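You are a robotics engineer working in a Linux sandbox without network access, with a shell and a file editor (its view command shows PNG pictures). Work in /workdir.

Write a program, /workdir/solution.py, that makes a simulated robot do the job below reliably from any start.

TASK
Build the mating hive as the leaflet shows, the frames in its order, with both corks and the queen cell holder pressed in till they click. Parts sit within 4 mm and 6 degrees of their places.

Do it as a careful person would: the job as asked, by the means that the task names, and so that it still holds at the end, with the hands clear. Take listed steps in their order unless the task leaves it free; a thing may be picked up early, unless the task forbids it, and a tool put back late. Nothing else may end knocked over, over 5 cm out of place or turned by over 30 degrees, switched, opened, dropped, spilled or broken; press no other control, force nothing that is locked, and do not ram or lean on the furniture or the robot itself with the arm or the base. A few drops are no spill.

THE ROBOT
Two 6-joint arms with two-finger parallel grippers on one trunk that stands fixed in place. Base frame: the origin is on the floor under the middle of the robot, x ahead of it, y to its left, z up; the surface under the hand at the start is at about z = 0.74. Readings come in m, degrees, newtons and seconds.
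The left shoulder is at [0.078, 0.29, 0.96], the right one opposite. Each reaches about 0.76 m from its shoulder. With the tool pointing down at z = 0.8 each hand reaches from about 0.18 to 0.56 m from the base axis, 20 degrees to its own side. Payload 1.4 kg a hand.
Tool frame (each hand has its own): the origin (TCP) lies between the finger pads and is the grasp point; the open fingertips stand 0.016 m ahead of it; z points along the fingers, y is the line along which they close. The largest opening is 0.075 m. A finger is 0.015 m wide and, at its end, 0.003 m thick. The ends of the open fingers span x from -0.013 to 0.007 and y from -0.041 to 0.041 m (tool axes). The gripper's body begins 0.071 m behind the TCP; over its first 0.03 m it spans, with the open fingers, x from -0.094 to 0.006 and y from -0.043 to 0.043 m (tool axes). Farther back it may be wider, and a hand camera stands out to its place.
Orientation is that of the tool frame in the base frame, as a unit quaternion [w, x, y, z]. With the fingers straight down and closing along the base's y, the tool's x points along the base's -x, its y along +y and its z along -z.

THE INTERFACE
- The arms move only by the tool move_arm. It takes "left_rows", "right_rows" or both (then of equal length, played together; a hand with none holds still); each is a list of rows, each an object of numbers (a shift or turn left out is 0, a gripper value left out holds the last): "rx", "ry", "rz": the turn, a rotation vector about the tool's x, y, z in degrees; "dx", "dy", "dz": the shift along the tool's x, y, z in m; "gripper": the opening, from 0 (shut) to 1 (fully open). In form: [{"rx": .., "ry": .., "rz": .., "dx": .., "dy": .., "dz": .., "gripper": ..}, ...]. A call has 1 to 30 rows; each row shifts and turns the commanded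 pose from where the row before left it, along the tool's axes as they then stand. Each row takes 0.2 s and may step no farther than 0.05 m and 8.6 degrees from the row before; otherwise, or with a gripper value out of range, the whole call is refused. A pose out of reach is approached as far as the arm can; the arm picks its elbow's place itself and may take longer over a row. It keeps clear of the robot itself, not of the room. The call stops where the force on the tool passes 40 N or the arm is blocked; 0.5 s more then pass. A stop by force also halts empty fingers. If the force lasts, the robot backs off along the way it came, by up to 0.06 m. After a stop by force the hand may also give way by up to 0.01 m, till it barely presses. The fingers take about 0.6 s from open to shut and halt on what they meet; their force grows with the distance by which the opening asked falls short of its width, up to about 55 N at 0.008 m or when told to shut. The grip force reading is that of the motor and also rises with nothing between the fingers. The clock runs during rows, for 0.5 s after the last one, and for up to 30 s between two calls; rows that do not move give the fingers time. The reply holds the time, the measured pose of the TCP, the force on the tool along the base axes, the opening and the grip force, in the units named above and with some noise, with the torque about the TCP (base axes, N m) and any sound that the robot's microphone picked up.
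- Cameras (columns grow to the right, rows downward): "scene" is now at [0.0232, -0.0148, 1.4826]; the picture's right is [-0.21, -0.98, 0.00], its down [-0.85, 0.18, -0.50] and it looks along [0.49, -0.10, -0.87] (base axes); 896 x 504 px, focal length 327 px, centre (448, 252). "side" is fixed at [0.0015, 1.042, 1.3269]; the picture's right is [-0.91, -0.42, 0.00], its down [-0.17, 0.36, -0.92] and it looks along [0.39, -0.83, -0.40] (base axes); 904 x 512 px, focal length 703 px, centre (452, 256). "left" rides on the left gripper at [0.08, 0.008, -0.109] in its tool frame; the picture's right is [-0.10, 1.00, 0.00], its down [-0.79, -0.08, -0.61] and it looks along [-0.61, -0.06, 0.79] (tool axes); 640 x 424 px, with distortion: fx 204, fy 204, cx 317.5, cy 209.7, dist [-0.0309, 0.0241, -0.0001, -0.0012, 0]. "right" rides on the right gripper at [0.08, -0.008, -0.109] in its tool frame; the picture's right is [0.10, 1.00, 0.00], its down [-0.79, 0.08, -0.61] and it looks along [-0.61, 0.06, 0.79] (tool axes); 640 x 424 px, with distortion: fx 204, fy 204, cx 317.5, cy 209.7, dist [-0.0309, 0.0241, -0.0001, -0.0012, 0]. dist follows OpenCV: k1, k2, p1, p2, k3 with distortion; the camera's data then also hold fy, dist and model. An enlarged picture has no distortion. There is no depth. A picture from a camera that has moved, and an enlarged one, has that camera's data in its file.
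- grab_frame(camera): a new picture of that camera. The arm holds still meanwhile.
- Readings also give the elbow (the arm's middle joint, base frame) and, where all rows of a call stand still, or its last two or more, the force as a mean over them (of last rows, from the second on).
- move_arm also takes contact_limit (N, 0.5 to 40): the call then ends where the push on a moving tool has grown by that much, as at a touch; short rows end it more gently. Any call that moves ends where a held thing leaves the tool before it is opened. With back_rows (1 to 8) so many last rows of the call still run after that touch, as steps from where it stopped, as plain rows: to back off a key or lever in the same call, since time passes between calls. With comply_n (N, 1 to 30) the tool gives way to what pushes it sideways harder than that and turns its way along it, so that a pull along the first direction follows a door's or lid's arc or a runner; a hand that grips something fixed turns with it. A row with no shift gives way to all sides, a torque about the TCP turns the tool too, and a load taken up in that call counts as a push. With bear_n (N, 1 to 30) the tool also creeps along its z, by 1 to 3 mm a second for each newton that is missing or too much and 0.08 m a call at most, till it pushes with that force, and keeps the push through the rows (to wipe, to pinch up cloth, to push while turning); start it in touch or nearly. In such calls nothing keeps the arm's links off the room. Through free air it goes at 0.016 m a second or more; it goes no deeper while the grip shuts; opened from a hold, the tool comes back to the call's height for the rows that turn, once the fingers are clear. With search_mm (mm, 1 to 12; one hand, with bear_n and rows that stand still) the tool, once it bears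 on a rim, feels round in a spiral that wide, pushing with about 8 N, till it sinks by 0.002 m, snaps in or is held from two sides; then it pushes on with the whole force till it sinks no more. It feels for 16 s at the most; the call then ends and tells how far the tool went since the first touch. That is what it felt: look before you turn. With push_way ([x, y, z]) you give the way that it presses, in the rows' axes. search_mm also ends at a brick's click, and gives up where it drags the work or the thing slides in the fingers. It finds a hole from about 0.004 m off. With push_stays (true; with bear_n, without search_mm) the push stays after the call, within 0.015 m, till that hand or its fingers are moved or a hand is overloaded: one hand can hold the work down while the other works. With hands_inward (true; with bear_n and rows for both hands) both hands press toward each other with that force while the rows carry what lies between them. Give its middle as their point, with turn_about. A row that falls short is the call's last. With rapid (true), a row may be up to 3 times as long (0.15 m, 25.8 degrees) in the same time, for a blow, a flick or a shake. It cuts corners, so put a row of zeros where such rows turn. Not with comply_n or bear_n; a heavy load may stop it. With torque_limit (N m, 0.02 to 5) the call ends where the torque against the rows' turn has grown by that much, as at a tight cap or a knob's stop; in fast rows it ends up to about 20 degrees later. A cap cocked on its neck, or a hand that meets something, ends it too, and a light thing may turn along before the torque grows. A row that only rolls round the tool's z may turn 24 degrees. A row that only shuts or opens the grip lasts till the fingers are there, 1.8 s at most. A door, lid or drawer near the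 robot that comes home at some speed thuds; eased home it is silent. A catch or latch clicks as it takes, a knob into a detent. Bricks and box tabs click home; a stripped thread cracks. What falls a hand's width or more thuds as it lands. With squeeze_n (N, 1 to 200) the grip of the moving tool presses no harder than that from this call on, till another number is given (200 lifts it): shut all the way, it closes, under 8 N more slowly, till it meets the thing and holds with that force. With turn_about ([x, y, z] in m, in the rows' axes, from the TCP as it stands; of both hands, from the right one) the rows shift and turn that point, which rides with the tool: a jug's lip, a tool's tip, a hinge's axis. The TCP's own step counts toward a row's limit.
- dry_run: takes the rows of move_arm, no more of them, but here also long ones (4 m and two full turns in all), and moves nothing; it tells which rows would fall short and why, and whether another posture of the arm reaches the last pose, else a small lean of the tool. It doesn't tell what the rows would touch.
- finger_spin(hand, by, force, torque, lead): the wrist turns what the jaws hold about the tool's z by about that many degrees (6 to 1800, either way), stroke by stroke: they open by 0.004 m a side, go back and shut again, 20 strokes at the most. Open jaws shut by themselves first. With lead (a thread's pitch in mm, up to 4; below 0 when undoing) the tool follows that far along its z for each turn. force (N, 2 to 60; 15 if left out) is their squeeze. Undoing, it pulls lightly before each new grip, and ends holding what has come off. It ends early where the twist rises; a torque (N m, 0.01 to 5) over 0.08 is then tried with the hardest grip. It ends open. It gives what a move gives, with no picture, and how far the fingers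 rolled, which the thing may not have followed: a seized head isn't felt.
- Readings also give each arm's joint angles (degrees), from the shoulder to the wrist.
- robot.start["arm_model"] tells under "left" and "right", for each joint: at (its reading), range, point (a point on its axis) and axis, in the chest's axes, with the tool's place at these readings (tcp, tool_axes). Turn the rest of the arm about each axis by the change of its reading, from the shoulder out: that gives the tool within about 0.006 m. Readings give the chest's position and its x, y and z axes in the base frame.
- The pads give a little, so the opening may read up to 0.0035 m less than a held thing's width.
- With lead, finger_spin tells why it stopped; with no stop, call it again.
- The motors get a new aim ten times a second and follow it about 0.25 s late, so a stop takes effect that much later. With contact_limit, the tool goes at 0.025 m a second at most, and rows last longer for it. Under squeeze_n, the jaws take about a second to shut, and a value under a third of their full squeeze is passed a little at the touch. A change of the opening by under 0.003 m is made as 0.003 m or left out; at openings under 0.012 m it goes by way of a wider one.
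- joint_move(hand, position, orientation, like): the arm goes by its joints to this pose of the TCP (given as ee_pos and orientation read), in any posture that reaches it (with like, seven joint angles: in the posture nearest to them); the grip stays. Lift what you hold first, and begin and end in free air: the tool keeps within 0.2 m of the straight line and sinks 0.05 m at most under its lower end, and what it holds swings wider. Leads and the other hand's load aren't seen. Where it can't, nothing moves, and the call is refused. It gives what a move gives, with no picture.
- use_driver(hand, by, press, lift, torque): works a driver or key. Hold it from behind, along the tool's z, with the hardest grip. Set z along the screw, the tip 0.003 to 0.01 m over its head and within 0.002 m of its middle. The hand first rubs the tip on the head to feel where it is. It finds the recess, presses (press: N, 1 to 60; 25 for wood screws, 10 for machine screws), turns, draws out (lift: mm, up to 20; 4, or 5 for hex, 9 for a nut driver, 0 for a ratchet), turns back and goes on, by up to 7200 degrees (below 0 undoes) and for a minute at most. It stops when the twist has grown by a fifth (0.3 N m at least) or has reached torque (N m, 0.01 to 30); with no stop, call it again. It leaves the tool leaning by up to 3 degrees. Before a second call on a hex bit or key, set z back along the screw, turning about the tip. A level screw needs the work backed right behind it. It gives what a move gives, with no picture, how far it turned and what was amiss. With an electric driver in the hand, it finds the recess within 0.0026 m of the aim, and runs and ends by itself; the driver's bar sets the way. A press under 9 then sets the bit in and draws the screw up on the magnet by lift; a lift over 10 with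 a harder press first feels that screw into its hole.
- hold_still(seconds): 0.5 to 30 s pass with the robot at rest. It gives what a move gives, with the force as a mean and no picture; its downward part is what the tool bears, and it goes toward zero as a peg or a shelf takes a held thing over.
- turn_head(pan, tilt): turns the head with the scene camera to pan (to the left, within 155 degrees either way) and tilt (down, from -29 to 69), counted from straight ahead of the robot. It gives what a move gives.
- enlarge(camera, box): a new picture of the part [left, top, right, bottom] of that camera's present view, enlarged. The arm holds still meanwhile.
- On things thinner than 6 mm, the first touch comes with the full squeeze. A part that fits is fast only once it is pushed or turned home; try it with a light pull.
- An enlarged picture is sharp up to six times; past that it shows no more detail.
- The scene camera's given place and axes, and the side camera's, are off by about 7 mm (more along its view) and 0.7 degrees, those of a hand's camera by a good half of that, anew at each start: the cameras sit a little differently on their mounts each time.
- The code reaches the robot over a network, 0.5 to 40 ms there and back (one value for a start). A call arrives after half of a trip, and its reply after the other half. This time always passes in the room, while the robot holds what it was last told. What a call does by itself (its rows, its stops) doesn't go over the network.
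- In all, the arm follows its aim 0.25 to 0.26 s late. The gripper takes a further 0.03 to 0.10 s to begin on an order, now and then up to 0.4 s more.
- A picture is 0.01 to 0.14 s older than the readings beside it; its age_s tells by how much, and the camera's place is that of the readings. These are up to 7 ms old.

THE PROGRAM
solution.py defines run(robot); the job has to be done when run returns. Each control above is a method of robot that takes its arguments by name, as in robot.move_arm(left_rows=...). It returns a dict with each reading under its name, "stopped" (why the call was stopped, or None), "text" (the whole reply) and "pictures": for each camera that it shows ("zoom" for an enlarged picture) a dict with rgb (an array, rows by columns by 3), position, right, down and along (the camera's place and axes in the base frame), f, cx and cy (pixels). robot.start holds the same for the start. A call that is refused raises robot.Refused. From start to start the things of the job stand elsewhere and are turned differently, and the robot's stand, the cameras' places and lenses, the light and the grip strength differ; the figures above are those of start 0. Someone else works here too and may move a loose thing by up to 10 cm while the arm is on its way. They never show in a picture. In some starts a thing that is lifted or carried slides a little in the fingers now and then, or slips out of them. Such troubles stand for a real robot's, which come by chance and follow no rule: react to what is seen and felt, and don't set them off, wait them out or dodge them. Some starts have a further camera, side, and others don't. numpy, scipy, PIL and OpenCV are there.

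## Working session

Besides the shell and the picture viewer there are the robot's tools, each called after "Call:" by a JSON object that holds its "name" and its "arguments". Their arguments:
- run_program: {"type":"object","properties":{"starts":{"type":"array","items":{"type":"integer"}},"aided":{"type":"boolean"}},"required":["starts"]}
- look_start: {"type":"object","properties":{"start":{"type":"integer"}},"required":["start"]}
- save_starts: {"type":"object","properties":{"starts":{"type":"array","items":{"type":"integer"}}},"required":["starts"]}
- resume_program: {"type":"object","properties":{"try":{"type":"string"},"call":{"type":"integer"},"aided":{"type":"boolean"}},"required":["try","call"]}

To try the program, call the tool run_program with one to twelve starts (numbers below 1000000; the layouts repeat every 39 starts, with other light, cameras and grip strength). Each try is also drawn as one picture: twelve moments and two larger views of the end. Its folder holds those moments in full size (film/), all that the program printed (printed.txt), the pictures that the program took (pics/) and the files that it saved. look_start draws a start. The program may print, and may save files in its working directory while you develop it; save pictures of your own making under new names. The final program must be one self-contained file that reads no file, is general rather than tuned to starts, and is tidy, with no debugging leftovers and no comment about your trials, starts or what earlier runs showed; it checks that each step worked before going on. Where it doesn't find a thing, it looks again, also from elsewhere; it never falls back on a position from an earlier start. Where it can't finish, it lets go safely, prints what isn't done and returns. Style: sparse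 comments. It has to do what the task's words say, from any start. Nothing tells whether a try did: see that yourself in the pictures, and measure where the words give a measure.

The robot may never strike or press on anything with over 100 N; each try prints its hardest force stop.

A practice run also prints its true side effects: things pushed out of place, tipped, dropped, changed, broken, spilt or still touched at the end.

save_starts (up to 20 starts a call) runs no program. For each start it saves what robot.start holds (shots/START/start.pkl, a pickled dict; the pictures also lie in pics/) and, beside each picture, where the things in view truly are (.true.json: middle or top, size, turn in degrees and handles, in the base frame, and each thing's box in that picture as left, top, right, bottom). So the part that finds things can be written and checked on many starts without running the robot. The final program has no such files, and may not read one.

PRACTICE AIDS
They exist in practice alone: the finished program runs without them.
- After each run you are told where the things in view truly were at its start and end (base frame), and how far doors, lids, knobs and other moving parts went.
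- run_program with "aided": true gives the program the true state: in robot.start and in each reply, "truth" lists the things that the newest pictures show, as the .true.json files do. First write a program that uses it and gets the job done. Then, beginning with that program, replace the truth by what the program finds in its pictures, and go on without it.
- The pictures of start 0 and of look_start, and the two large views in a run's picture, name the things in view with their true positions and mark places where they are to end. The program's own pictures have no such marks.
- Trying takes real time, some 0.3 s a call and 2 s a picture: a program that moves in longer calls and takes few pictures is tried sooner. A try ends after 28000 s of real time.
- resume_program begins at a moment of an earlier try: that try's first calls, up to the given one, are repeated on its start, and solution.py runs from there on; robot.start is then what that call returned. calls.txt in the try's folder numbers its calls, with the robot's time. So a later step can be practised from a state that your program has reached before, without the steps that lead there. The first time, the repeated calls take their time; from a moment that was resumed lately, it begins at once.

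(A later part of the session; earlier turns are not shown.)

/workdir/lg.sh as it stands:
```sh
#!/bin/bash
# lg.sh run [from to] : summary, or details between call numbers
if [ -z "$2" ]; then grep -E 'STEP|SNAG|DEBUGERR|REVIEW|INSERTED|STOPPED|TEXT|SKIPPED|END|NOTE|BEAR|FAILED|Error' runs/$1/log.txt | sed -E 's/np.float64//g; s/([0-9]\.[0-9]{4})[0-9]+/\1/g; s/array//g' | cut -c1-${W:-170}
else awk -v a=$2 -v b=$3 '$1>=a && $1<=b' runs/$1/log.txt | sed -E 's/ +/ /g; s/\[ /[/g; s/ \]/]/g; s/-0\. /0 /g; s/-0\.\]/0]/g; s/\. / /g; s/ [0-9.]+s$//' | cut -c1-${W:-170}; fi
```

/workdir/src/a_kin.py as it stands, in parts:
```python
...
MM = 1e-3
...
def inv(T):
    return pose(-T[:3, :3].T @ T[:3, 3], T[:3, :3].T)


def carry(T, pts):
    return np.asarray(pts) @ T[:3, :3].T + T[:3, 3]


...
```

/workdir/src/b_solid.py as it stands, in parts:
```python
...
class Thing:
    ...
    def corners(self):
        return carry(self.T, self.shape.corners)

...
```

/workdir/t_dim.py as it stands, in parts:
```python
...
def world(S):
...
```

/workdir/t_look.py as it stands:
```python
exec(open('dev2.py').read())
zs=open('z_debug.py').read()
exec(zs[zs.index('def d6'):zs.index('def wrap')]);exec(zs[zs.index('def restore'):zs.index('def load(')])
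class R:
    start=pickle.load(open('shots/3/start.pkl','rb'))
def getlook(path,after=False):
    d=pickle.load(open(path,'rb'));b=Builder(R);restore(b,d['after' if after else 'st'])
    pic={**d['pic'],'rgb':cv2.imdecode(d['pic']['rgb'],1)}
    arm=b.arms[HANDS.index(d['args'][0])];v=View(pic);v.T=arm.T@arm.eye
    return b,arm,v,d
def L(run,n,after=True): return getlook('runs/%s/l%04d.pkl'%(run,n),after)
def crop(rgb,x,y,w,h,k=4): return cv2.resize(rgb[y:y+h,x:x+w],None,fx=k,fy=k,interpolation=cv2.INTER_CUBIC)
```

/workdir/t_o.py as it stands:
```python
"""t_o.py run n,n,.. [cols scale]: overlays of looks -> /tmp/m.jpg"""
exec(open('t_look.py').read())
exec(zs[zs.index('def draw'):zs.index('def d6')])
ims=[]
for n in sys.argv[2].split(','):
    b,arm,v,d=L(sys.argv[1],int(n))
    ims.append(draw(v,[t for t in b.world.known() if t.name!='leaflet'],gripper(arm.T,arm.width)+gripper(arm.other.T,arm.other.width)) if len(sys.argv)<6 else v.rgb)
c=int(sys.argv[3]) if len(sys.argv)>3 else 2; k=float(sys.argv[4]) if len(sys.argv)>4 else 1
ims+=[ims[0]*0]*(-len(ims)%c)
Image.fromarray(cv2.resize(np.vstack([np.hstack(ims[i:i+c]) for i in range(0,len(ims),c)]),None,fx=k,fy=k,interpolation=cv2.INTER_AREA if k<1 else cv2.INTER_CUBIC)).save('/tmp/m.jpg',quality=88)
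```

View /tmp/a.jpg

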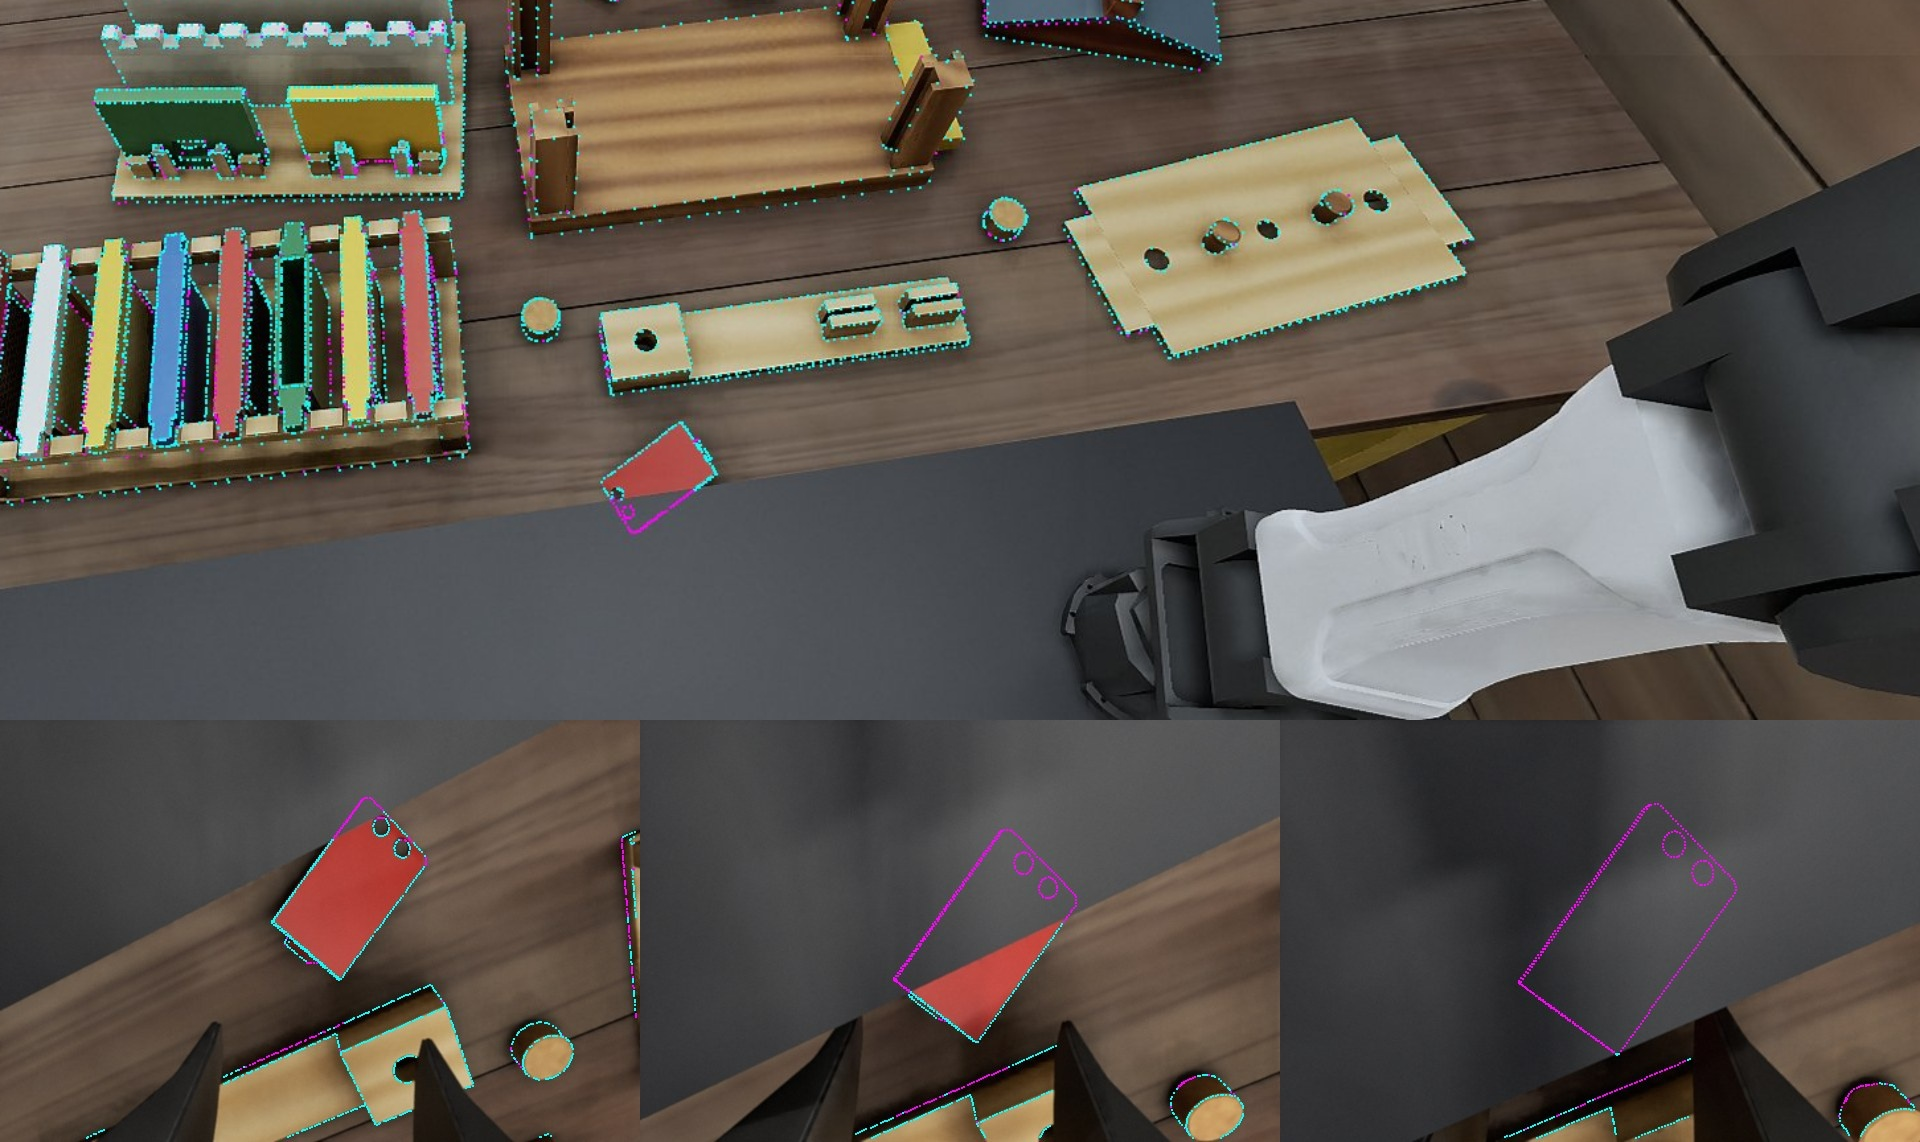

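View /tmp/b.jpg

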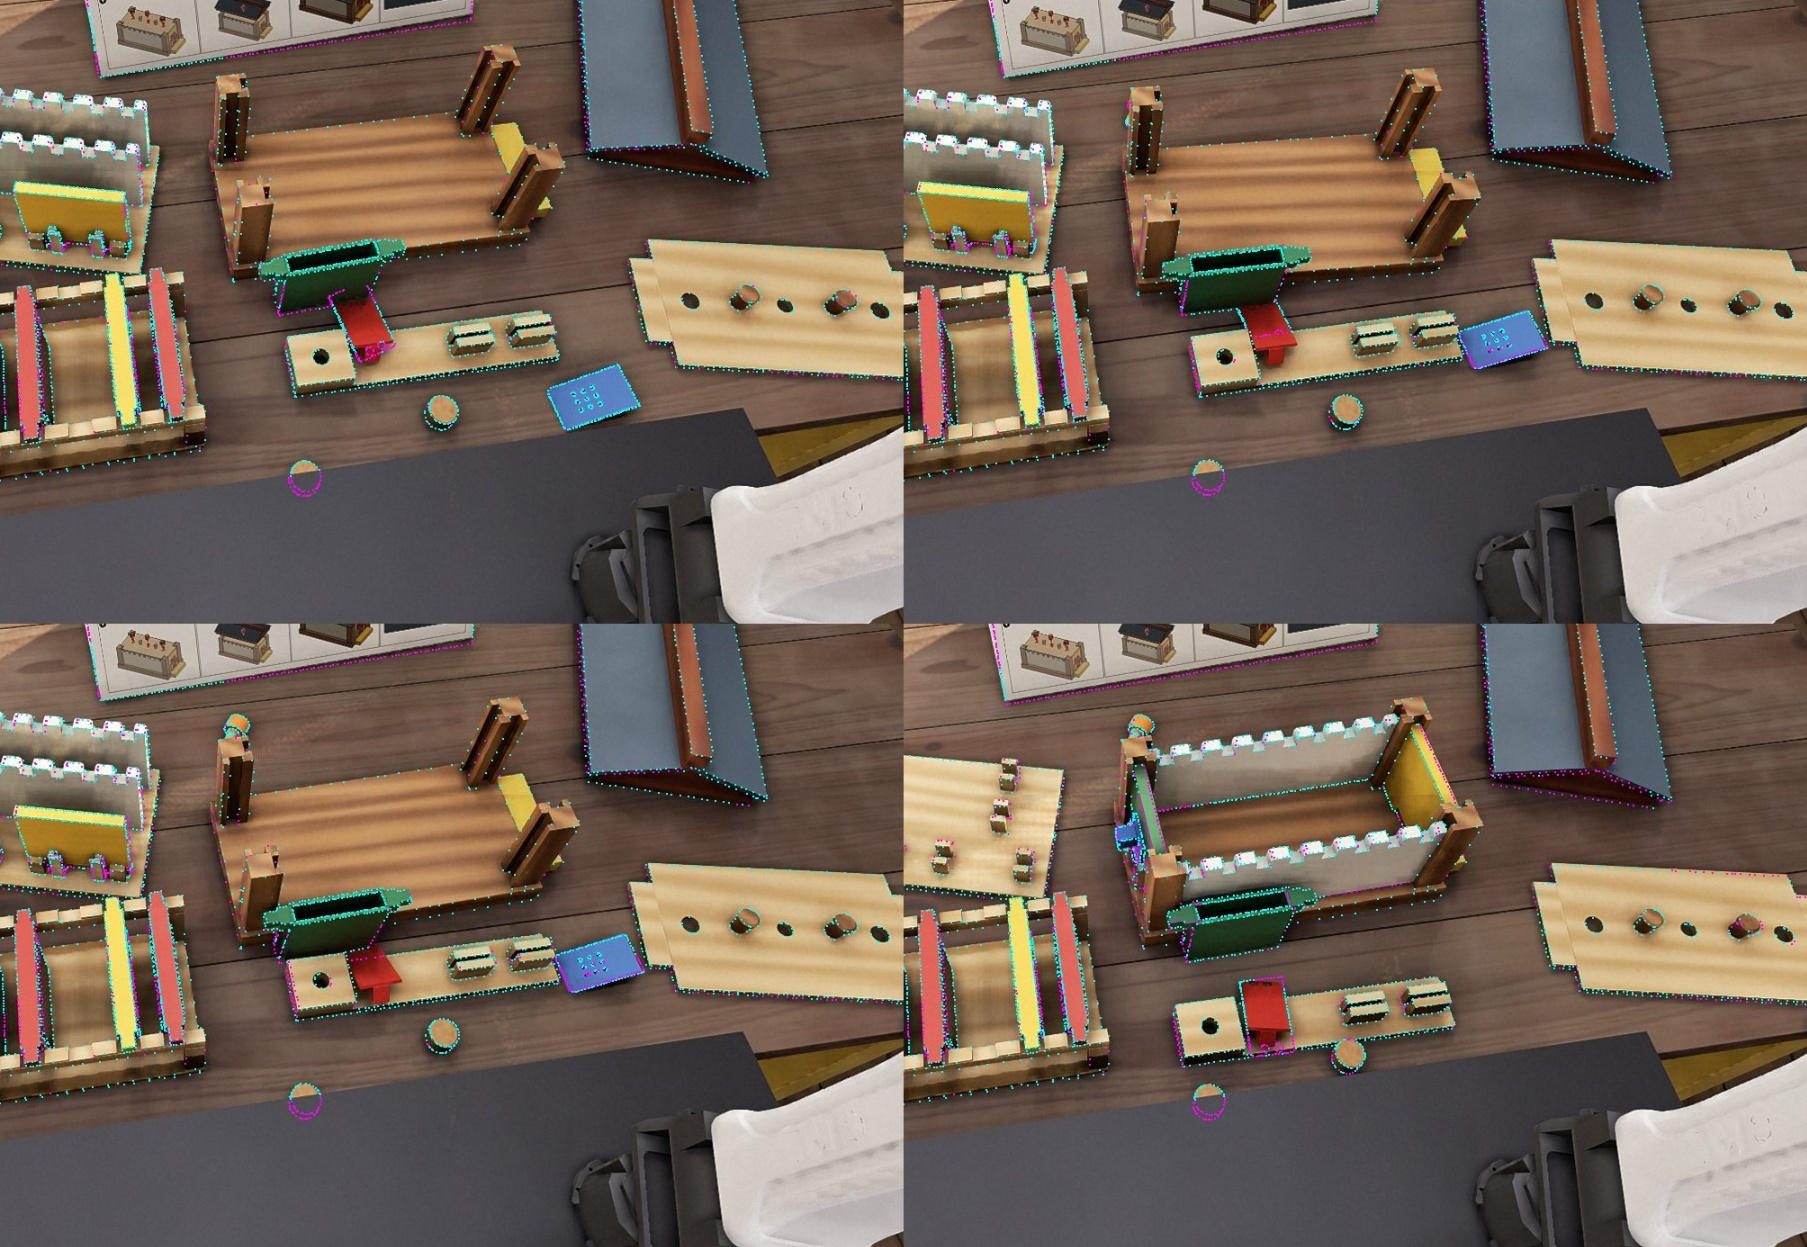

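```bash
cd /workdir; cat src/h_plan.py
```

```text
# ---------------------------------------------------------------- grips and plans

def round_spots(z, width):
    return [((0, 0, z), (np.cos(a), np.sin(a), 0), width, 8, 0) for a in np.arange(6) * np.pi / 6]


def frame_spots(body):
    return ([((x, 0, z), Y, body, 4.5, abs(x) / 60 + (z - 74) / 6) for x in range(-42, 43, 14) for z in (74, 77.5)]
            + [((56 * s, 0, 74), axis, width, 4.5, 2.5) for s in BOTH for axis, width in ((Y, 10), (Z, 12))])


def end_spots(*across):
    return ([((x, 0, 82), Y, 10, 7, abs(x) / 40) for x in (-32, -16, 0, 16, 32)]
            + [((37 * s, 0, z), Y, 10, 7, 1) for s in BOTH for z in (12, 50)] + [((0, -11.5, z), X, 48, 5, 2) for z in (18, 30)]
            + [((x * s, 0, z), X, width, 7, 2) for s in BOTH for x, z, width in across])


SLIDE_SPOTS = ([((0, -11, 54), X, 13.8, 6, 0), ((0, -11, 54), Z, 16, 6, 0.3), ((0, 0, 31), Z, 62, 5, 1.5), ((0, 0, 58), X, 36, 7, 1.3)]
               + [((0, 0, z), X, 36, 7, 0.8) for z in (12, 26, 40, 54)]
               + [((x, 0, z), Y, 3, 7, 0.3) for x, z in ((0, 9), (9, 12), (-9, 12), (10, 30), (-10, 30))])

# Where a part can be pinched: the point, the line of closing, the width, the room left beside each finger and a cost.
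SPOTS = {
    'side wall': ([((28 * k, 0, 83), Y, 10, 7, abs(k) * 0.5) for k in range(-3, 4)]
                  + [((28 * k, 0, z), X, 16.4, 3.3, 1.5 + abs(k) * 0.4 + (z - 85) / 3) for k in range(-3, 4) for z in (85, 86.5, 88)]
                  + [((103 * s, 0, 50), Y, 10, 7, 2) for s in BOTH] + [((x, 0, 11), Y, 10, 7, 1) for x in (-50, 0, 50)]),
    'entrance wall': end_spots((30.25, 4, 34.5)), 'vent wall': end_spots((29.25, 27, 36.5)),
    'entrance slide': SLIDE_SPOTS, 'vent slide': SLIDE_SPOTS, 'feeder': frame_spots(20),
    **dict.fromkeys(('honey frame', 'dark frame', 'wax frame', 'dummy'), frame_spots(15)),
    'crown board': [((42 * s, 0, 22), (np.cos(a), np.sin(a), 0), 18, 8, 2 * np.sin(a) ** 2) for s in BOTH for a in np.arange(6) * np.pi / 6],
    'cork': round_spots(14, 24) + [((0, 0, 10.4), Z, 20.8, 8, 1)], 'holder': round_spots(8.5, 21.6),
    'roof': [((x, 0, 62), Y, 20, 9, abs(x) / 30) for x in range(-60, 61, 20)],
}
# Where a thing can be pinched only to drag it.
HANDLES = {'roof': [((x * s, 0, 62), Y, 20, 9, 0) for x in (100, 135) for s in BOTH],
           'hive': [((123 * s, 55 * t, z), X, 26, 9, z / 30) for s in BOTH for t in BOTH for z in (65, 90, 114)],
           'rack': [((57 * s, 36 * k, 75), X, 10, 7, 0) for s in BOTH for k in (-3.9, -3, -1, 1, 3, 3.9)],
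           'stand': [((70 * s, y, 22), Y, 23.6, 7, 0) for s in BOTH for y in (50, 98)],
           'tray': [((x, 0, 22), Y, width, 7, 0) for x, width in ((-92.5, 44), (40.5, 18), (94.5, 18))]}
WEIGHT = {'side wall': 1.0, 'entrance wall': 0.5, 'vent wall': 0.5, 'crown board': 0.9, 'roof': 2.0, **dict.fromkeys(BAR_PAINT, 0.4)}
FITTINGS = ('rack', 'stand', 'tray')
STAND_OFF = 35


class Holds:
    """Ways to hold a part: tool poses in its frame, widths, openings that clear it, costs, and the poses before the fingers shut."""

    def __init__(self, G, width, opening, cost, A=None):
        self.G, self.width, self.opening, self.cost = np.asarray(G), np.asarray(width), np.asarray(opening), np.asarray(cost, float)
        self.A = self.G if A is None else np.asarray(A)

    def __len__(self):
        return len(self.cost)

    def __getitem__(self, i):
        return Holds(self.G[i], self.width[i], self.opening[i], self.cost[i], self.A[i])

    def askew(self):
        return Holds(self.A, self.width, self.opening, self.cost)

    def plus(self, cost):
        """Those that stay possible with an added cost, the cheapest first."""
        total = self.cost + cost
        return Holds(self.G, self.width, self.opening, total, self.A)[np.argsort(total)[:np.isfinite(total).sum()]]


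def squared(name, G, hold):
    """The tool's pose G in a part's frame, once the fingers have centred the part and turned it square to them."""
    y = unit(G[:3, 1] * (1, 1, 0)) if name in ROUND and abs(hold.G[2, 1]) < 0.5 else hold.G[:3, 1]
    return tool_pose(G[:3, 3] + y * ((hold.G[:3, 3] - G[:3, 3]) @ y), G[:3, 2] - y * (G[:3, 2] @ y), y)


def pinch(point, axis):
    return tool_pose(np.array(point) * MM, -Z if axis[2] == 0 else Y, np.array(axis))


@functools.cache
def grips(name, dragging=False):
    shape, rows = SHAPES[name], []
    for point, axis, width, room, cost in SPOTS.get(name, []) + HANDLES.get(name, []) * dragging:
        first = pinch(point, axis)
        manners = [(4, room, 0), (8.5, room, 0.4), (12, room, 0.7)] + [(13.5, 3.5, 2)] * (name in SMALL)
        for flip, angle, (depth, room, fine) in itertools.product((0, 180), range(0, 360, 15), manners):
            rows.append((first @ turn(Y, angle) @ turn(Z, flip) @ at(0, 0, -depth), width * MM, (width + 2 * room) * MM, cost + fine))
    holds = Holds(*zip(*rows))
    pts = np.hstack([FINE.at(holds.G, holds.width + 3 * MM), FINE.at(holds.G, holds.opening), FINE.at(holds.G @ at(0, 0, -15), holds.opening)])
    near = np.all((pts > shape.low - MM) & (pts < shape.high + MM), -1)
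    hit = np.zeros(near.shape, bool)
    hit[near] = np.min([s.depth(pts[near]) for s in shape.hard], 0) < 0.9 * MM
    return holds[~hit.any(1)]


@functools.cache
def rough_grips(name, many=False):
    """The grips, and others that are askew to the part, so that it turns as the fingers shut."""
    rng, pts, true = np.random.default_rng(0), SHAPES[name].pts, grips(name)
    rows = list(zip(true.G, true.width, true.opening, true.cost, true.G))
    if name not in SMALL:
        for (G, width, opening, cost, _), lean in itertools.product(list(rows), (-13, -7, -3.5, 3.5, 7, 13)):
            wider = max(2, abs(lean) / 3) * MM
            rows.append((G, width, opening + wider, cost + abs(lean) / 3, G @ at(0, 0, 4) @ turn(X, lean) @ at(0, 0, -4)))
    for k in rng.integers(len(SPOTS[name]), size=(80000 if many else 16000) * (name in SMALL)):
        point, axis, width, _, cost = SPOTS[name][k]
        angle, twist, lean, depth = rng.uniform((0, -45, -25, 4), (360, 45, 25, 13))
        G = pinch(point, axis) @ turn(Y, angle) @ turn(Z, twist + 180 * rng.integers(2)) @ turn(X, lean) @ at(0, 0, -depth)
        x, y, z = carry(inv(G), pts).T / MM
        within, deeper = [(z < end) & (x < 8) & (x > z - end - 7) for end in (18, 22)]
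        y, wider, skew = y[within], y[deeper], np.hypot(twist, lean)
        if len(y) and np.ptp(y) < min(width + 3 + 0.6 * skew, 63) and not (name == 'holder' and pts[within, 2].min() < -9 * MM):
            G = G @ at(0, (y.min() + y.max()) / 2)
            cost += 1 + (skew / 22) ** 2 + depth / 10 + (np.ptp(wider) - np.ptp(y)) / 4
            rows.append((G, width * MM, min(np.ptp(y) + 13, 75) * MM, cost, G))
    return Holds(*zip(*rows))


@functools.cache
def pushes(name):
    """Poses of the shut fingers with their tips on the top of a part."""
    return Holds(*zip(*[(pose(Z * SHAPES[name].high[2], turn(Z, yaw) @ turn(Y, 180 + lean)) @ at(0, 0, -16), 0, 0, abs(lean) / 5)
                        for yaw in range(0, 360, 15) for lean in (-30, -20, -10, 0, 10, 20, 30)]))


@functools.cache
def outline(name):
    return dots(SHAPES[name], 12, 0)[0]


@functools.cache
def stations():
    """Poses in mid air at which a part may pass from hand to hand."""
    rng = np.random.default_rng(0)
    n = 3000
    S = np.tile(np.eye(4), (n, 1, 1))
    lean = Rotation.from_rotvec(rng.standard_normal((n, 3)) * rng.choice([0.15, 0.5, 2], (n, 1)))
    S[:, :3, :3] = (lean * Rotation.from_rotvec(np.outer(rng.uniform(0, 2 * np.pi, n), Z))).as_matrix()
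    S[:, :3, 3] = rng.uniform((0.28, -0.12, 0.92), (0.48, 0.12, 1.08), (n, 3))
    return S


class Plan:
    """The next thing to do with a part: the hold to take on it, and then where to bring it."""

    def __init__(self, cost=np.inf, chain=None, hold=None, kind=None, S=None, taker=None, take=None, end=None):
        self.cost, self.chain, self.hold, self.kind, self.S, self.taker, self.take = cost, chain, hold, kind, S, taker, take
        self.end, self.then = end, None


def cheapest(plans):
    return min(plans, key=lambda p: p.cost, default=Plan())


def some_of(holds, count):
    """A mixed choice of the better holds."""
    return holds[np.argsort(holds.cost + RNG.uniform(0, 2, len(holds)))[:count]]


class Planner:
    """Finds a way to bring a part to one of its places, directly, from hand to hand or by way of the table."""

    def __init__(self, chains, room, name, places, way_in, top):
        self.chains, self.room, self.name, self.places, self.way_in, self.top = chains, room, name, np.array(places), way_in, top

    def strain(self, chain, holds, S, way, care=1):
        """The joints along a way and at the stand-off, and the cost of reach and weight, for pairs of holds and poses."""
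        T = S @ holds.G
        Ts = np.stack([T, T @ at(0, 0, -STAND_OFF / 2), T @ at(0, 0, -STAND_OFF)] + [pose(d) @ T for d in way], 1)
        q, room = chain.solve(Ts)
        q, room = q.reshape(len(T), -1, 6), room.reshape(len(T), -1).min(1)
        lever = (S[:, :3, :3] @ (SHAPES[self.name].centre - holds.G[:, :3, 3])[..., None])[..., 0]
        twist = np.abs(np.sum(np.cross(lever, Z) * T[:, :3, 1], 1)) * WEIGHT.get(self.name, 0)
        cost = care * (16 - room).clip(0) ** 2 / 48 + twist / 0.03 + 1.2 * (1 + T[:, 2, 2])
        for G in chain.mishaps[self.name]:
            cost += 0.3 + 1.5 * np.exp(-np.sum(((holds.G - G)[:, :3] / (0.6, 0.6, 0.6, 0.025)) ** 2, (1, 2)))
        return q, np.where((room > 3) & (np.abs(q - q[:, :1]).max((1, 2)) < 60), cost, np.inf)

    def rate(self, chain, holds, poses, way, care=1):
        """The cost of each hold (rows) on the part at each pose (columns)."""
        i, j = np.indices((len(holds), len(poses))).reshape(2, -1)
        if not len(i):
            return np.zeros((len(holds), len(poses)))
        q, cost = self.strain(chain, holds[i], poses[j], way, care)
        for grade, fine in [(0, np.inf), (1, 1.0)] + [(4, 1.0)] * (self.name in SMALL):
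            left = np.flatnonzero(np.isfinite(cost))
            for k in range(q.shape[1]):
                good = self.room.clear(chain, q[left, k], (holds.opening if k < 3 else holds.width)[i[left]], grade)
                cost[left[~good]] += fine
                left = left[good]
        left = np.flatnonzero(np.isfinite(cost))
        T = poses[j[left]] @ holds.G[i[left]]
        eyes = eyes_of(T @ at(0, 0, -STAND_OFF))
        cost[left] += (2.0 + 2 * (self.name in SMALL)) * ~self.room.shows(eyes, T[:, :3, 3]) + 8.0 * (eyes[:, 2] < T[:, 2, 3] + 0.01)
        return cost.reshape(len(holds), -1)

    def placing(self, chain, holds):
        care = 5 if self.name in PRESSED else 1
        return self.rate(chain, holds, self.places, self.way_in, care) + 24 * np.linalg.norm(self.places[:, 2, :2], axis=1)

    def direct(self, chain, holds):
        if not len(holds):
            return Plan()
        cost = holds.cost[:, None] + self.placing(chain, holds)
        i, j = np.unravel_index(cost.argmin(), cost.shape)
        return Plan(cost[i, j], chain, holds[i], 'place', self.places[j])

    def hand_over(self, giver, gives, taker, takes, enough=5):
        marks = np.array([(0, 0, 5), (-44, 0, -100), (-44, 0, -140), (75, 0, -120), (-45, 0, -50)]) * MM, np.array([7, 48, 34, 24, 26]) * MM
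        gives, takes = some_of(gives, 500), some_of(takes, 800)
        i, j = np.nonzero(apart(placed(gives.G, marks[0])[:, None], marks[1], placed(takes.G, marks[0])[None], marks[1]) > 0)
        plans = []
        for k in np.argsort(gives.cost[i] + takes.cost[j])[:1500]:
            give, take = gives[i[k]], takes[j[k]]
            for hull, share in ((COARSE, 0.15), (FINE, 0.3)):
                a, b = [hull.at([h.G, h.G @ at(0, 0, -22)], h.opening).reshape(-1, 3) for h in (give, take)]
                spare = apart(a, np.tile(share * hull.size, 2), b, np.tile(share * hull.size, 2)) / MM
                if spare < 2:
                    break
            else:
                plans.append(self.meet(giver, give, taker, take))
                plans[-1].cost += max(0, 10 - spare) / 4
                if sum(np.isfinite(p.cost) for p in plans) >= enough or len(plans) > 10 * enough:
                    break
        return cheapest(plans)

    def meet(self, giver, give, taker, take):
        S = stations() @ pose(-SHAPES[self.name].centre)
        qs, cost = [], 4 + give.cost + take.cost + (1 - S[:, 2, 2]) * WEIGHT.get(self.name, 0)
        for chain, hold in ((giver, give), (taker, take)):
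            q, c = self.strain(chain, hold[None], S, ())
            qs.append(q)
            cost = cost + 0.5 * c
        k = np.argsort(cost)[:30]
        k = k[np.isfinite(cost[k])]
        for chain, hold, q in zip((giver, taker), (give, take), qs):
            k = k[self.room.clear(chain, q[k, 0], hold.opening, 3, carry(inv(hold.G), outline(self.name)))]
            k = k[self.room.clear(chain, q[k, 2], hold.opening, 3)]
        if len(k):
            (a, ra), (b, rb) = balls(giver, qs[0][k, 0], give.opening), balls(taker, qs[1][k, 0], take.opening)
            k = k[np.minimum(apart(a[:, :13], ra[:13], b, rb), apart(a, ra, b[:, :13], rb[:13])) > 0.03]
        return Plan(cost[k[0]], giver, give, 'hand over', S[k[0]], taker, take) if len(k) else Plan()

    def by_table(self, starts, ends, rest, later=None):
        """A spot to set the part down at, from which it is easily taken with one of the end holds, also in a later room."""
        taker, up = later or self, [0.03 * Z]
        S = np.array([pose((*RNG.uniform((0.245, -0.55), (0.55, 0.45)), TABLE_Z), turn(Z, RNG.uniform(0, 360))) @ rest for _ in range(5000)])
        for some in (outline(self.name)[::10], outline(self.name)):
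            pts = placed(S, some)
            S = S[self.room.bare(pts) & taker.room.bare(pts) & np.all(pts[..., :2] @ self.top[:, :2].T + self.top[:, 2] < 0, (1, 2))]
        S = S[np.argsort(np.abs(S[:, 1, 3] + 0.05) + RNG.uniform(0, 0.5, len(S)))[:400]]
        ends = {c: h[COARSE.at(rest @ h.G, h.opening)[..., 2].min(1) > MM] for c, h in ends.items()}
        starts, ends = [{c: some_of(h, n) for c, h in some.items()} for some, n in ((starts, 30), (ends, 250 if later else 40))]
        before = {c: h.cost[:, None] + self.rate(c, h, S, up) for c, h in starts.items()}
        usable = np.flatnonzero(np.any([np.isfinite(cost).any(0) for cost in before.values()], 0))[:120]
        ease = np.zeros((2, len(S)))
        ease[:, usable] = [np.exp(-h.cost[:, None] - taker.rate(c, h, S[usable], up)).sum(0) for c, h in ends.items()]
        after = -np.log(ease + 0.01).sum(0) if later else 1 - np.log(ease.sum(0) + 1e-99)
        after[ease.sum(0) == 0] = np.inf
        plans = []
        for chain, cost in before.items():
            if cost.size:
                i, j = np.unravel_index((cost + after).argmin(), cost.shape)
                plans.append(Plan(5 + 2 * ('wall' in self.name) + cost[i, j] + after[j], chain, starts[chain][i], 'set down', S[j]))
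        return cheapest(plans)

    def aside(self, starts, T, later):
        """A plan to set the part down, as it lies at T, where it is easy to take."""
        rest = lying(SHAPES[self.name], T[2, :3])
        ends = later.ends() if self.name in PRESSED else dict.fromkeys(self.chains, grips(self.name))
        return self.by_table(starts, {c: h[h.G[:, :3, 2] @ rest[2, :3] < -0.4] for c, h in ends.items()}, rest, later)

    def ends(self):
        every = grips(self.name)
        return {c: every.plus(self.placing(c, every).min(1)) for c in self.chains}

    def picks(self, T, way_out, every=None):
        every = every or grips(self.name)
        return {c: every.plus(self.rate(c, every.askew(), T[None], way_out)[:, 0]) for c in self.chains}

    def hardship(self, poses, holds=None):
        """How hard the part is to take at each pose, with any hold or with those listed by arm; beyond reach it keeps rising."""
        if holds is None:
            every = grips(self.name, True)
            every = every[every.G[:, :3, 2] @ poses[0, 2, :3] < -0.3]
            holds = dict.fromkeys(self.chains, every[np.random.default_rng(0).permutation(len(every))[:250]])
        holds = {c: h for c, h in holds.items() if len(h)}
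        spare = np.max([[c.solve(S @ h.G)[1].max() for S in poses] for c, h in holds.items()], 0)
        far = 120 * (np.min([np.linalg.norm(poses[:, :3, 3] - arm_base(c.hand), axis=1) for c in holds], 0) - 0.55).clip(0)
        cost = 30 - spare.clip(max=15) / 4
        best = np.argsort(cost + far, kind='stable')[:120]
        for c, h in holds.items():
            cost[best] = np.minimum(cost[best], (h.cost[:, None] + self.rate(c, h, poses[best], [0.03 * Z])).min(0))
        return cost + far

    def plan(self, starts, detours=0):
        """The best plan that begins with one of these holds, listed by arm. Each detour so far counts against another."""
        best = cheapest(self.direct(c, h[:150]) for c, h in starts.items())
        least = min((h.cost[0] for h in starts.values() if len(h)), default=np.inf)
        best.cost -= 5 * detours
        if best.cost <= least + 5:
            return best
        every, ends = grips(self.name), self.ends()
        other = dict(zip(self.chains, self.chains[::-1]))
        plans = [best]
        if 'slide' not in self.name:
            plans += [self.by_table(starts, ends, group[0].T) for group in rests(self.name)]
        if self.name not in PRESSED + ('roof',) and (self.name != 'crown board' or not np.isfinite(cheapest(plans).cost)):
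            plans += [self.hand_over(c, h, other[c], ends[other[c]]) for c, h in starts.items()]
        if self.name != 'roof' and not np.isfinite(cheapest(plans).cost):
            for c, holds in starts.items():
                plans += self.there_and_back(c, holds, other[c], every, ends[c])
        best = cheapest(plans)
        last = best.then or best
        if last.kind == 'hand over':
            last.then = self.direct(last.taker, last.take[None])
        return best

    def there_and_back(self, chain, holds, helper, every, ends):
        plans = []
        order = np.argsort(every.cost + RNG.uniform(0, 1.5, len(every)))
        for k in order[:60 if len(holds) and len(ends) else 0]:
            first = self.hand_over(chain, holds[:40], helper, every[[k]], 1)
            if np.isfinite(first.cost):
                first.then = self.hand_over(helper, every[[k]], chain, ends[:60], 1)
                first.cost += first.then.cost
                plans += [first] * int(np.isfinite(first.cost))
            if len(plans) > 3:
                break
        return plans


class Slider(Planner):
    """Finds a way to drag or push a thing over the table."""

    def __init__(self, chains, world, thing):
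        super().__init__(chains, world.room([thing]), thing.name, [], [], world.top())
        self.thing, self.whole = thing, world.room()

    def moved(self, shifts, angles):
        S = np.tile(self.thing.T, (len(angles), 1, 1))
        R, centre = Rotation.from_rotvec(np.outer(angles, Z)).as_matrix(), self.thing.centre
        S[:, :3, :3], S[:, :3, 3] = R @ S[0, :3, :3], centre + shifts + R @ (S[0, :3, 3] - centre)
        return S

    def risk(self, S):
        """The cost of running the thing into others or near the table's edge."""
        pts = placed(S, outline(self.name))
        height = self.room.height[tuple(self.room.cell(pts).T)].T
        crowded = np.mean((height > 0) - 0.8 * (height > 5000) + (self.room.ahead(pts) < 0.01), 1)
        over = np.max(S[:, :2, 3] @ self.top[:, :2].T + self.top[:, 2], 1) + 0.3 * self.thing.shape.radius
        return 60 * crowded + 200 * over.clip(0)

    def drag(self, chain, judge, drift):
        holds = some_of(self.picks(self.thing.T, [], rough_grips(self.name, True) if self.name in SMALL else grips(self.name, True))[chain], 16)
        if not len(holds):
            return Plan()
        shifts = (RNG.normal(0, 0.035, (900, 3)) * RNG.choice([0.3, 1, 1, 2, 2], (900, 1)) + drift) * (1, 1, 0)
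        angles = RNG.normal(0, 1, 900) * RNG.choice([0, 0.06, 0.35], 900)
        S, half = self.moved(shifts, angles), self.moved(shifts / 2, angles / 2)
        cost = holds.cost[:, None] + 0.2 * (self.rate(chain, holds, S, []) + self.rate(chain, holds, half, []))
        total = 0.2 * cost.min(0) + np.maximum(self.risk(S), self.risk(half)) + 10 * np.linalg.norm(shifts, axis=1) + np.abs(angles)
        k = np.flatnonzero(np.isfinite(total))
        total[k] += judge(S[k]) if len(k) else 0
        k = total.argmin()
        hold = holds[cost[:, k].argmin()]
        return Plan(total[k], chain, hold, 'drag', S[k], end=S[k] @ hold.G)

    def push(self, chain, judge, high):
        """A push with the fingertips at some height (mm) over the table."""
        thing, n = self.thing, 1500
        solid = Room([thing]).height > 10 * high
        soft = cv2.GaussianBlur(solid.astype(np.float32), (0, 0), 2 if self.name in SMALL else 6)
        rim = np.argwhere(~solid & (soft > 0.4))
        rim = rim[np.linalg.norm(rim * MM + Room.LOW - arm_base(chain.hand)[:2], axis=1) < 0.76]
        if not len(rim):
            return Plan()
        rim = RNG.choice(rim, n)
        inward = np.dstack(np.gradient(soft))[tuple(rim.T)] @ (1, 1j)
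        inward = np.exp(1j * np.angle(inward))
        touch, way = (rim * MM + Room.LOW) @ (1, 1j), inward * np.exp(1j * RNG.uniform(-0.6, 0.6, n))

        # Plane vectors are complex numbers here. The thing slides and turns under a tip that doesn't slip.
        spread, wanted = 0.8 * thing.shape.radius, RNG.uniform(0.015, 0.13, n)
        shift, angle, travel = np.zeros(n, complex), np.zeros(n), np.zeros(n)
        for _ in range(65):
            lever = 1j * (touch - complex(*thing.centre[:2])) * np.exp(1j * angle) / spread
            force = way - lever * (lever * way.conj()).real / (1 + np.abs(lever) ** 2)
            step = 2 * MM * (travel < wanted) * (np.abs(np.angle(force / inward / np.exp(1j * angle))) < 0.6)
            shift, angle, travel = shift + force * step, angle + (lever * force.conj()).real / spread * step, travel + step
        shift, touch, inward, way = [np.column_stack([c.real, c.imag, np.zeros(n)]) for c in (shift, touch, inward, way)]
        S = self.moved(shift, angle)
        cost = np.where(travel > 0.01, self.risk(S) + 10 * travel + judge(S), np.inf)
        best, spares = Plan(), np.array((7,) if self.name in SMALL else (7, 12, 17, 24)) * MM
        for k, (grade, fine), spare in itertools.product(np.argsort(cost), ((4, 0), (0, 4)), spares):
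            if cost[k] + fine < best.cost:
                d = way[k] * (travel[k] + spare)
                T = self.poke(chain, touch[k] - spare * way[k] + Z * (TABLE_Z + (high + 1) * MM), d, grade)
                if T is not None:
                    best = Plan(cost[k] + fine, chain, Holds(inv(thing.T) @ T, 0, 0, 0), 'push', S[k], end=shifted(T, d))
        return best

    def poke(self, chain, tip, d, grade):
        """A pose of the shut fingers with their tip at a point, from which they can travel by d."""
        lean = np.cross(unit(tip - arm_base(chain.hand)), Z) * RNG.uniform(-0.3, 1.1, (250, 1)) + RNG.normal(0, 0.3, (250, 3))
        T = np.tile(np.eye(4), (250, 1, 1))
        T[:, :3, :3] = (Rotation.from_rotvec(lean) * Rotation.from_rotvec(np.outer(RNG.uniform(0, 2 * np.pi, 250), Z))).as_matrix() * (-1, 1, -1)
        T[:, :3, 3], back = tip - 0.016 * T[:, :3, 2], -0.01 * unit(d)
        stops = [(0 * d, self.whole, 0), (back, self.whole, 0), (back + 0.04 * Z, self.whole, 1)]
        for shift, room, grade in stops + [(d * share, self.room, grade) for share in np.linspace(1, 0, 7)]:
            q, spare = chain.solve(pose(shift) @ T)
            T = T[spare > 4][room.clear(chain, q[spare > 4], 0, grade)]
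            if not len(T):
                return None
        return T[T[:, 2, 2].argmin()]

    def best(self, hardship, gain, drift):
        """The best way that makes the thing less hard to deal with, by gain at least. Drags are sought round a drift."""
        def judge(S):
            hard = hardship(S)
            return np.where(hard < hardship(self.thing.T[None])[0] - gain, hard, np.inf)

        plan = cheapest(self.drag(chain, judge, drift) for chain in self.chains)
        levels = (10, 62) if self.name == 'roof' else (10,) if self.name in HANDLES else (5,)
        return plan if np.isfinite(plan.cost) else cheapest(self.push(chain, judge, high) for chain in self.chains for high in levels)
```

```bash
cd /workdir; nproc; cat t_rv.py; cat dev2.py; grep -n "slide" src/c_shapes.py; ls runs/025_start67/l06[5-8]*; W=200 ./lg.sh 025_start67 651 683 | grep -E 'look|NOTE|PLAN|SNAG'; cat > t_x.py <<'E'
exec(open('t_look.py').read())
np.set_printoptions(precision=2,suppress=True,linewidth=200)
b,arm,v,d=L('025_start65',40)
s=b.world['entrance slide']
G=inv(s.T)@arm.T
print('tip in part',carry(G,[0,0,.016])*1e3,'y',G[:3,1],'z',G[:3,2],'up',s.T[2,:3]); print('tips',carry(arm.T,np.array([(0,29,16),(0,-29,16)])*MM)*1e3, arm.T[:3,2])
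print(s.corners.min(0)*1e3,s.corners.max(0)*1e3)
E
python3 t_x.py; python3 t_o.py 025_start67 655,662,664,666,680,683 3 0.9 >/dev/null 2>&1
```

```text
2
"""t_rv.py run:call[:unsure name] ... : replays the review that ended at that call, from the last look before it"""
exec(open('t_look.py').read())
for arg in sys.argv[1:]:
    run,n,*names=arg.split(':');n=int(n)
    k=max(int(f[-8:-4]) for f in glob.glob('runs/%s/l0*.pkl'%run)+glob.glob('runs/%s/l1*.pkl'%run) if int(f[-8:-4])<n)
    b,arm,v,d=L(run,k);w=b.world
    for a in b.arms:
        if a.load is not None: 
            p=a.load;a.load=None;p.sure=False
            b0,a0,*_=L(run,max(j for j in range(k-12,k) if os.path.exists('runs/%s/l%04d.pkl'%(run,j)) and all(x.load is None for x in L(run,j)[0].arms)))
            p.T=b0.world.things[w.things.index(p)].T
    tgt=d['args'][2]
    if names: w.things[tgt].sure=False
    calls=[int(l.split()[0]) for l in open('runs/%s/calls.txt'%run) if 'enlarge' in l];pics=sorted(glob.glob('runs/%s/pics/*_zoom.png'%run),key=lambda p:int(p.split('/')[-1].split('_')[0]));i=calls.index(n);assert len(calls)==len(pics),(len(calls),len(pics))
    view=mosaic([loadpic(p) for p in pics[i-5:i+1]]);view.T=view.told@w.level
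    c={t:(t.T,t.sure) for t in w.known()};t0=time.time()
    w.review(view)
    print(arg,'missing',w.missing(),[(t.name,(t.centre*1e3).round(),t.base and t.base.name,bool(t.sure)) for t in w.known() if t not in c or gap(c[t][0],t.T)[0]>0.002 or c[t][1]!=t.sure],'%.0fs'%(time.time()-t0),flush=True)
import glob
for f in sorted(glob.glob('src/[a-x]_*.py')): exec(compile(open(f).read(),f,'exec'))
exec(open('dev.py').read())
42:def slide_shape(paint, holes):
115:    'entrance slide': slide_shape('scarlet', [(-6, 5, 7), (6, 5, 7)]), 'feeder': feeder_shape(),
116:    'vent slide': slide_shape('blue', itertools.product((-7, 0, 7), (18.5, 26.5, 34.5), [3])),
runs/025_start67/l0655.pkl
runs/025_start67/l0662.pkl
runs/025_start67/l0664.pkl
runs/025_start67/l0666.pkl
runs/025_start67/l0680.pkl
runs/025_start67/l0683.pkl
runs/025_start67/l0687.pkl
runs/025_start67/l0689.pkl
 651 NOTE search [('cork', array([214.1, -247.8, 750.2]), array([0., 0., 1.]), np.True_), ('entrance slide', array([257.4, -188.9, 749.5]), array([-0.1, 1 , 0.3]), np.False_)] missing []
 651 NOTE scan ['entrance slide']
 655 look l f351 arm[-0.2 1.5 -5.5 0.9 0.3 0.1] m0.80
 655 NOTE search [('entrance slide', array([260.8, -188.3, 750.3]), array([0 , 0.9, 0.5]), np.True_)] missing []
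 655 PLAN entrance slide NONE [0, 0]
 655 NOTE set_aside entrance slide [260.8 -188.3 750.3]
 662 look r f513 arm[0.4 -1.9 -0.3 -0.1 -0.2 -0.1] m0.72 | entrance slide 0.82/220 [-1.6 -0.2 -0.6 2.2 1.6 -1.6] BAD side wall 0.25/118
 662 NOTE fetch entrance slide [259.7 -188 750.8]
 664 look r f513 arm[0.1 -0.1 -0.1 0.1 -0.2 0.3] m0.72 | entrance slide 0.86/214 [0.2 0.3 0.1 0 -0.2 0]
 666 look r f513 arm[-1.8 -1.3 2.4 0.1 0.1 -0.2] m0.58 | entrance slide 0.13/77 [-0.1 -0.1 -0.5 -1.1 1.1 0.6]
 666 SNAG the entrance slide is not where it was ['free', 'set_aside', 'fetch', 'close_on', 'see_part']
 677 NOTE search [] missing []
 677 NOTE scan ['entrance slide']
 680 look r f349 arm[1.7 -0.9 1.1 -0.4 -0.2 -0.1] m0.80 BAD vent wall 0.13/116
 680 NOTE search [('entrance slide', array([262.9, -190.1, 760.4]), array([-0.1, -1 , -0.1]), np.False_)] missing []
 680 PLAN entrance slide right hand over 16.8 [3.9 -14.9 54.] z z [-0.7 0.7 0.] S [300.1 122.1 1002.5]
 683 look r f513 arm[1.6 -0.2 0.5 -0.3 -0.4 0.4] m0.65 | entrance slide 0.17/343 [-1.7 -4 4.4 6.1 4.3 4.5]
 683 SNAG the entrance slide is not where it was ['run', 'step', 'advance', 'sight', 'see_part']
 683 SNAG the entrance slide is not where it was ['_run_module_as_main', '_run_code', '<module>', 'run']
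 683 PLAN feeder NONE [0, 0]
 683 PLAN feeder NONE [0, 0]
 683 NOTE shove feeder [330.1 -176.4 781.2]
 683 NOTE slide None inf None False
 683 NOTE shove hive [414.2 -248.3 804.3]
 683 NOTE slide drag 10.381854044408303 right [43.1 -46 0 0 0 -1.8]
tip in part [ 4.37 -4.13 49.61] y [ 0.81  0.27 -0.53] z [-0.04 -0.86 -0.5 ] up [0.02 0.93 0.37]
tips [[ 222.41 -100.32  757.2 ]
 [ 193.58 -150.46  752.78]] [-0.08  0.13 -0.99]
[ 169.04 -145.26  738.64] [224.59 -76.52 765.1 ]
```

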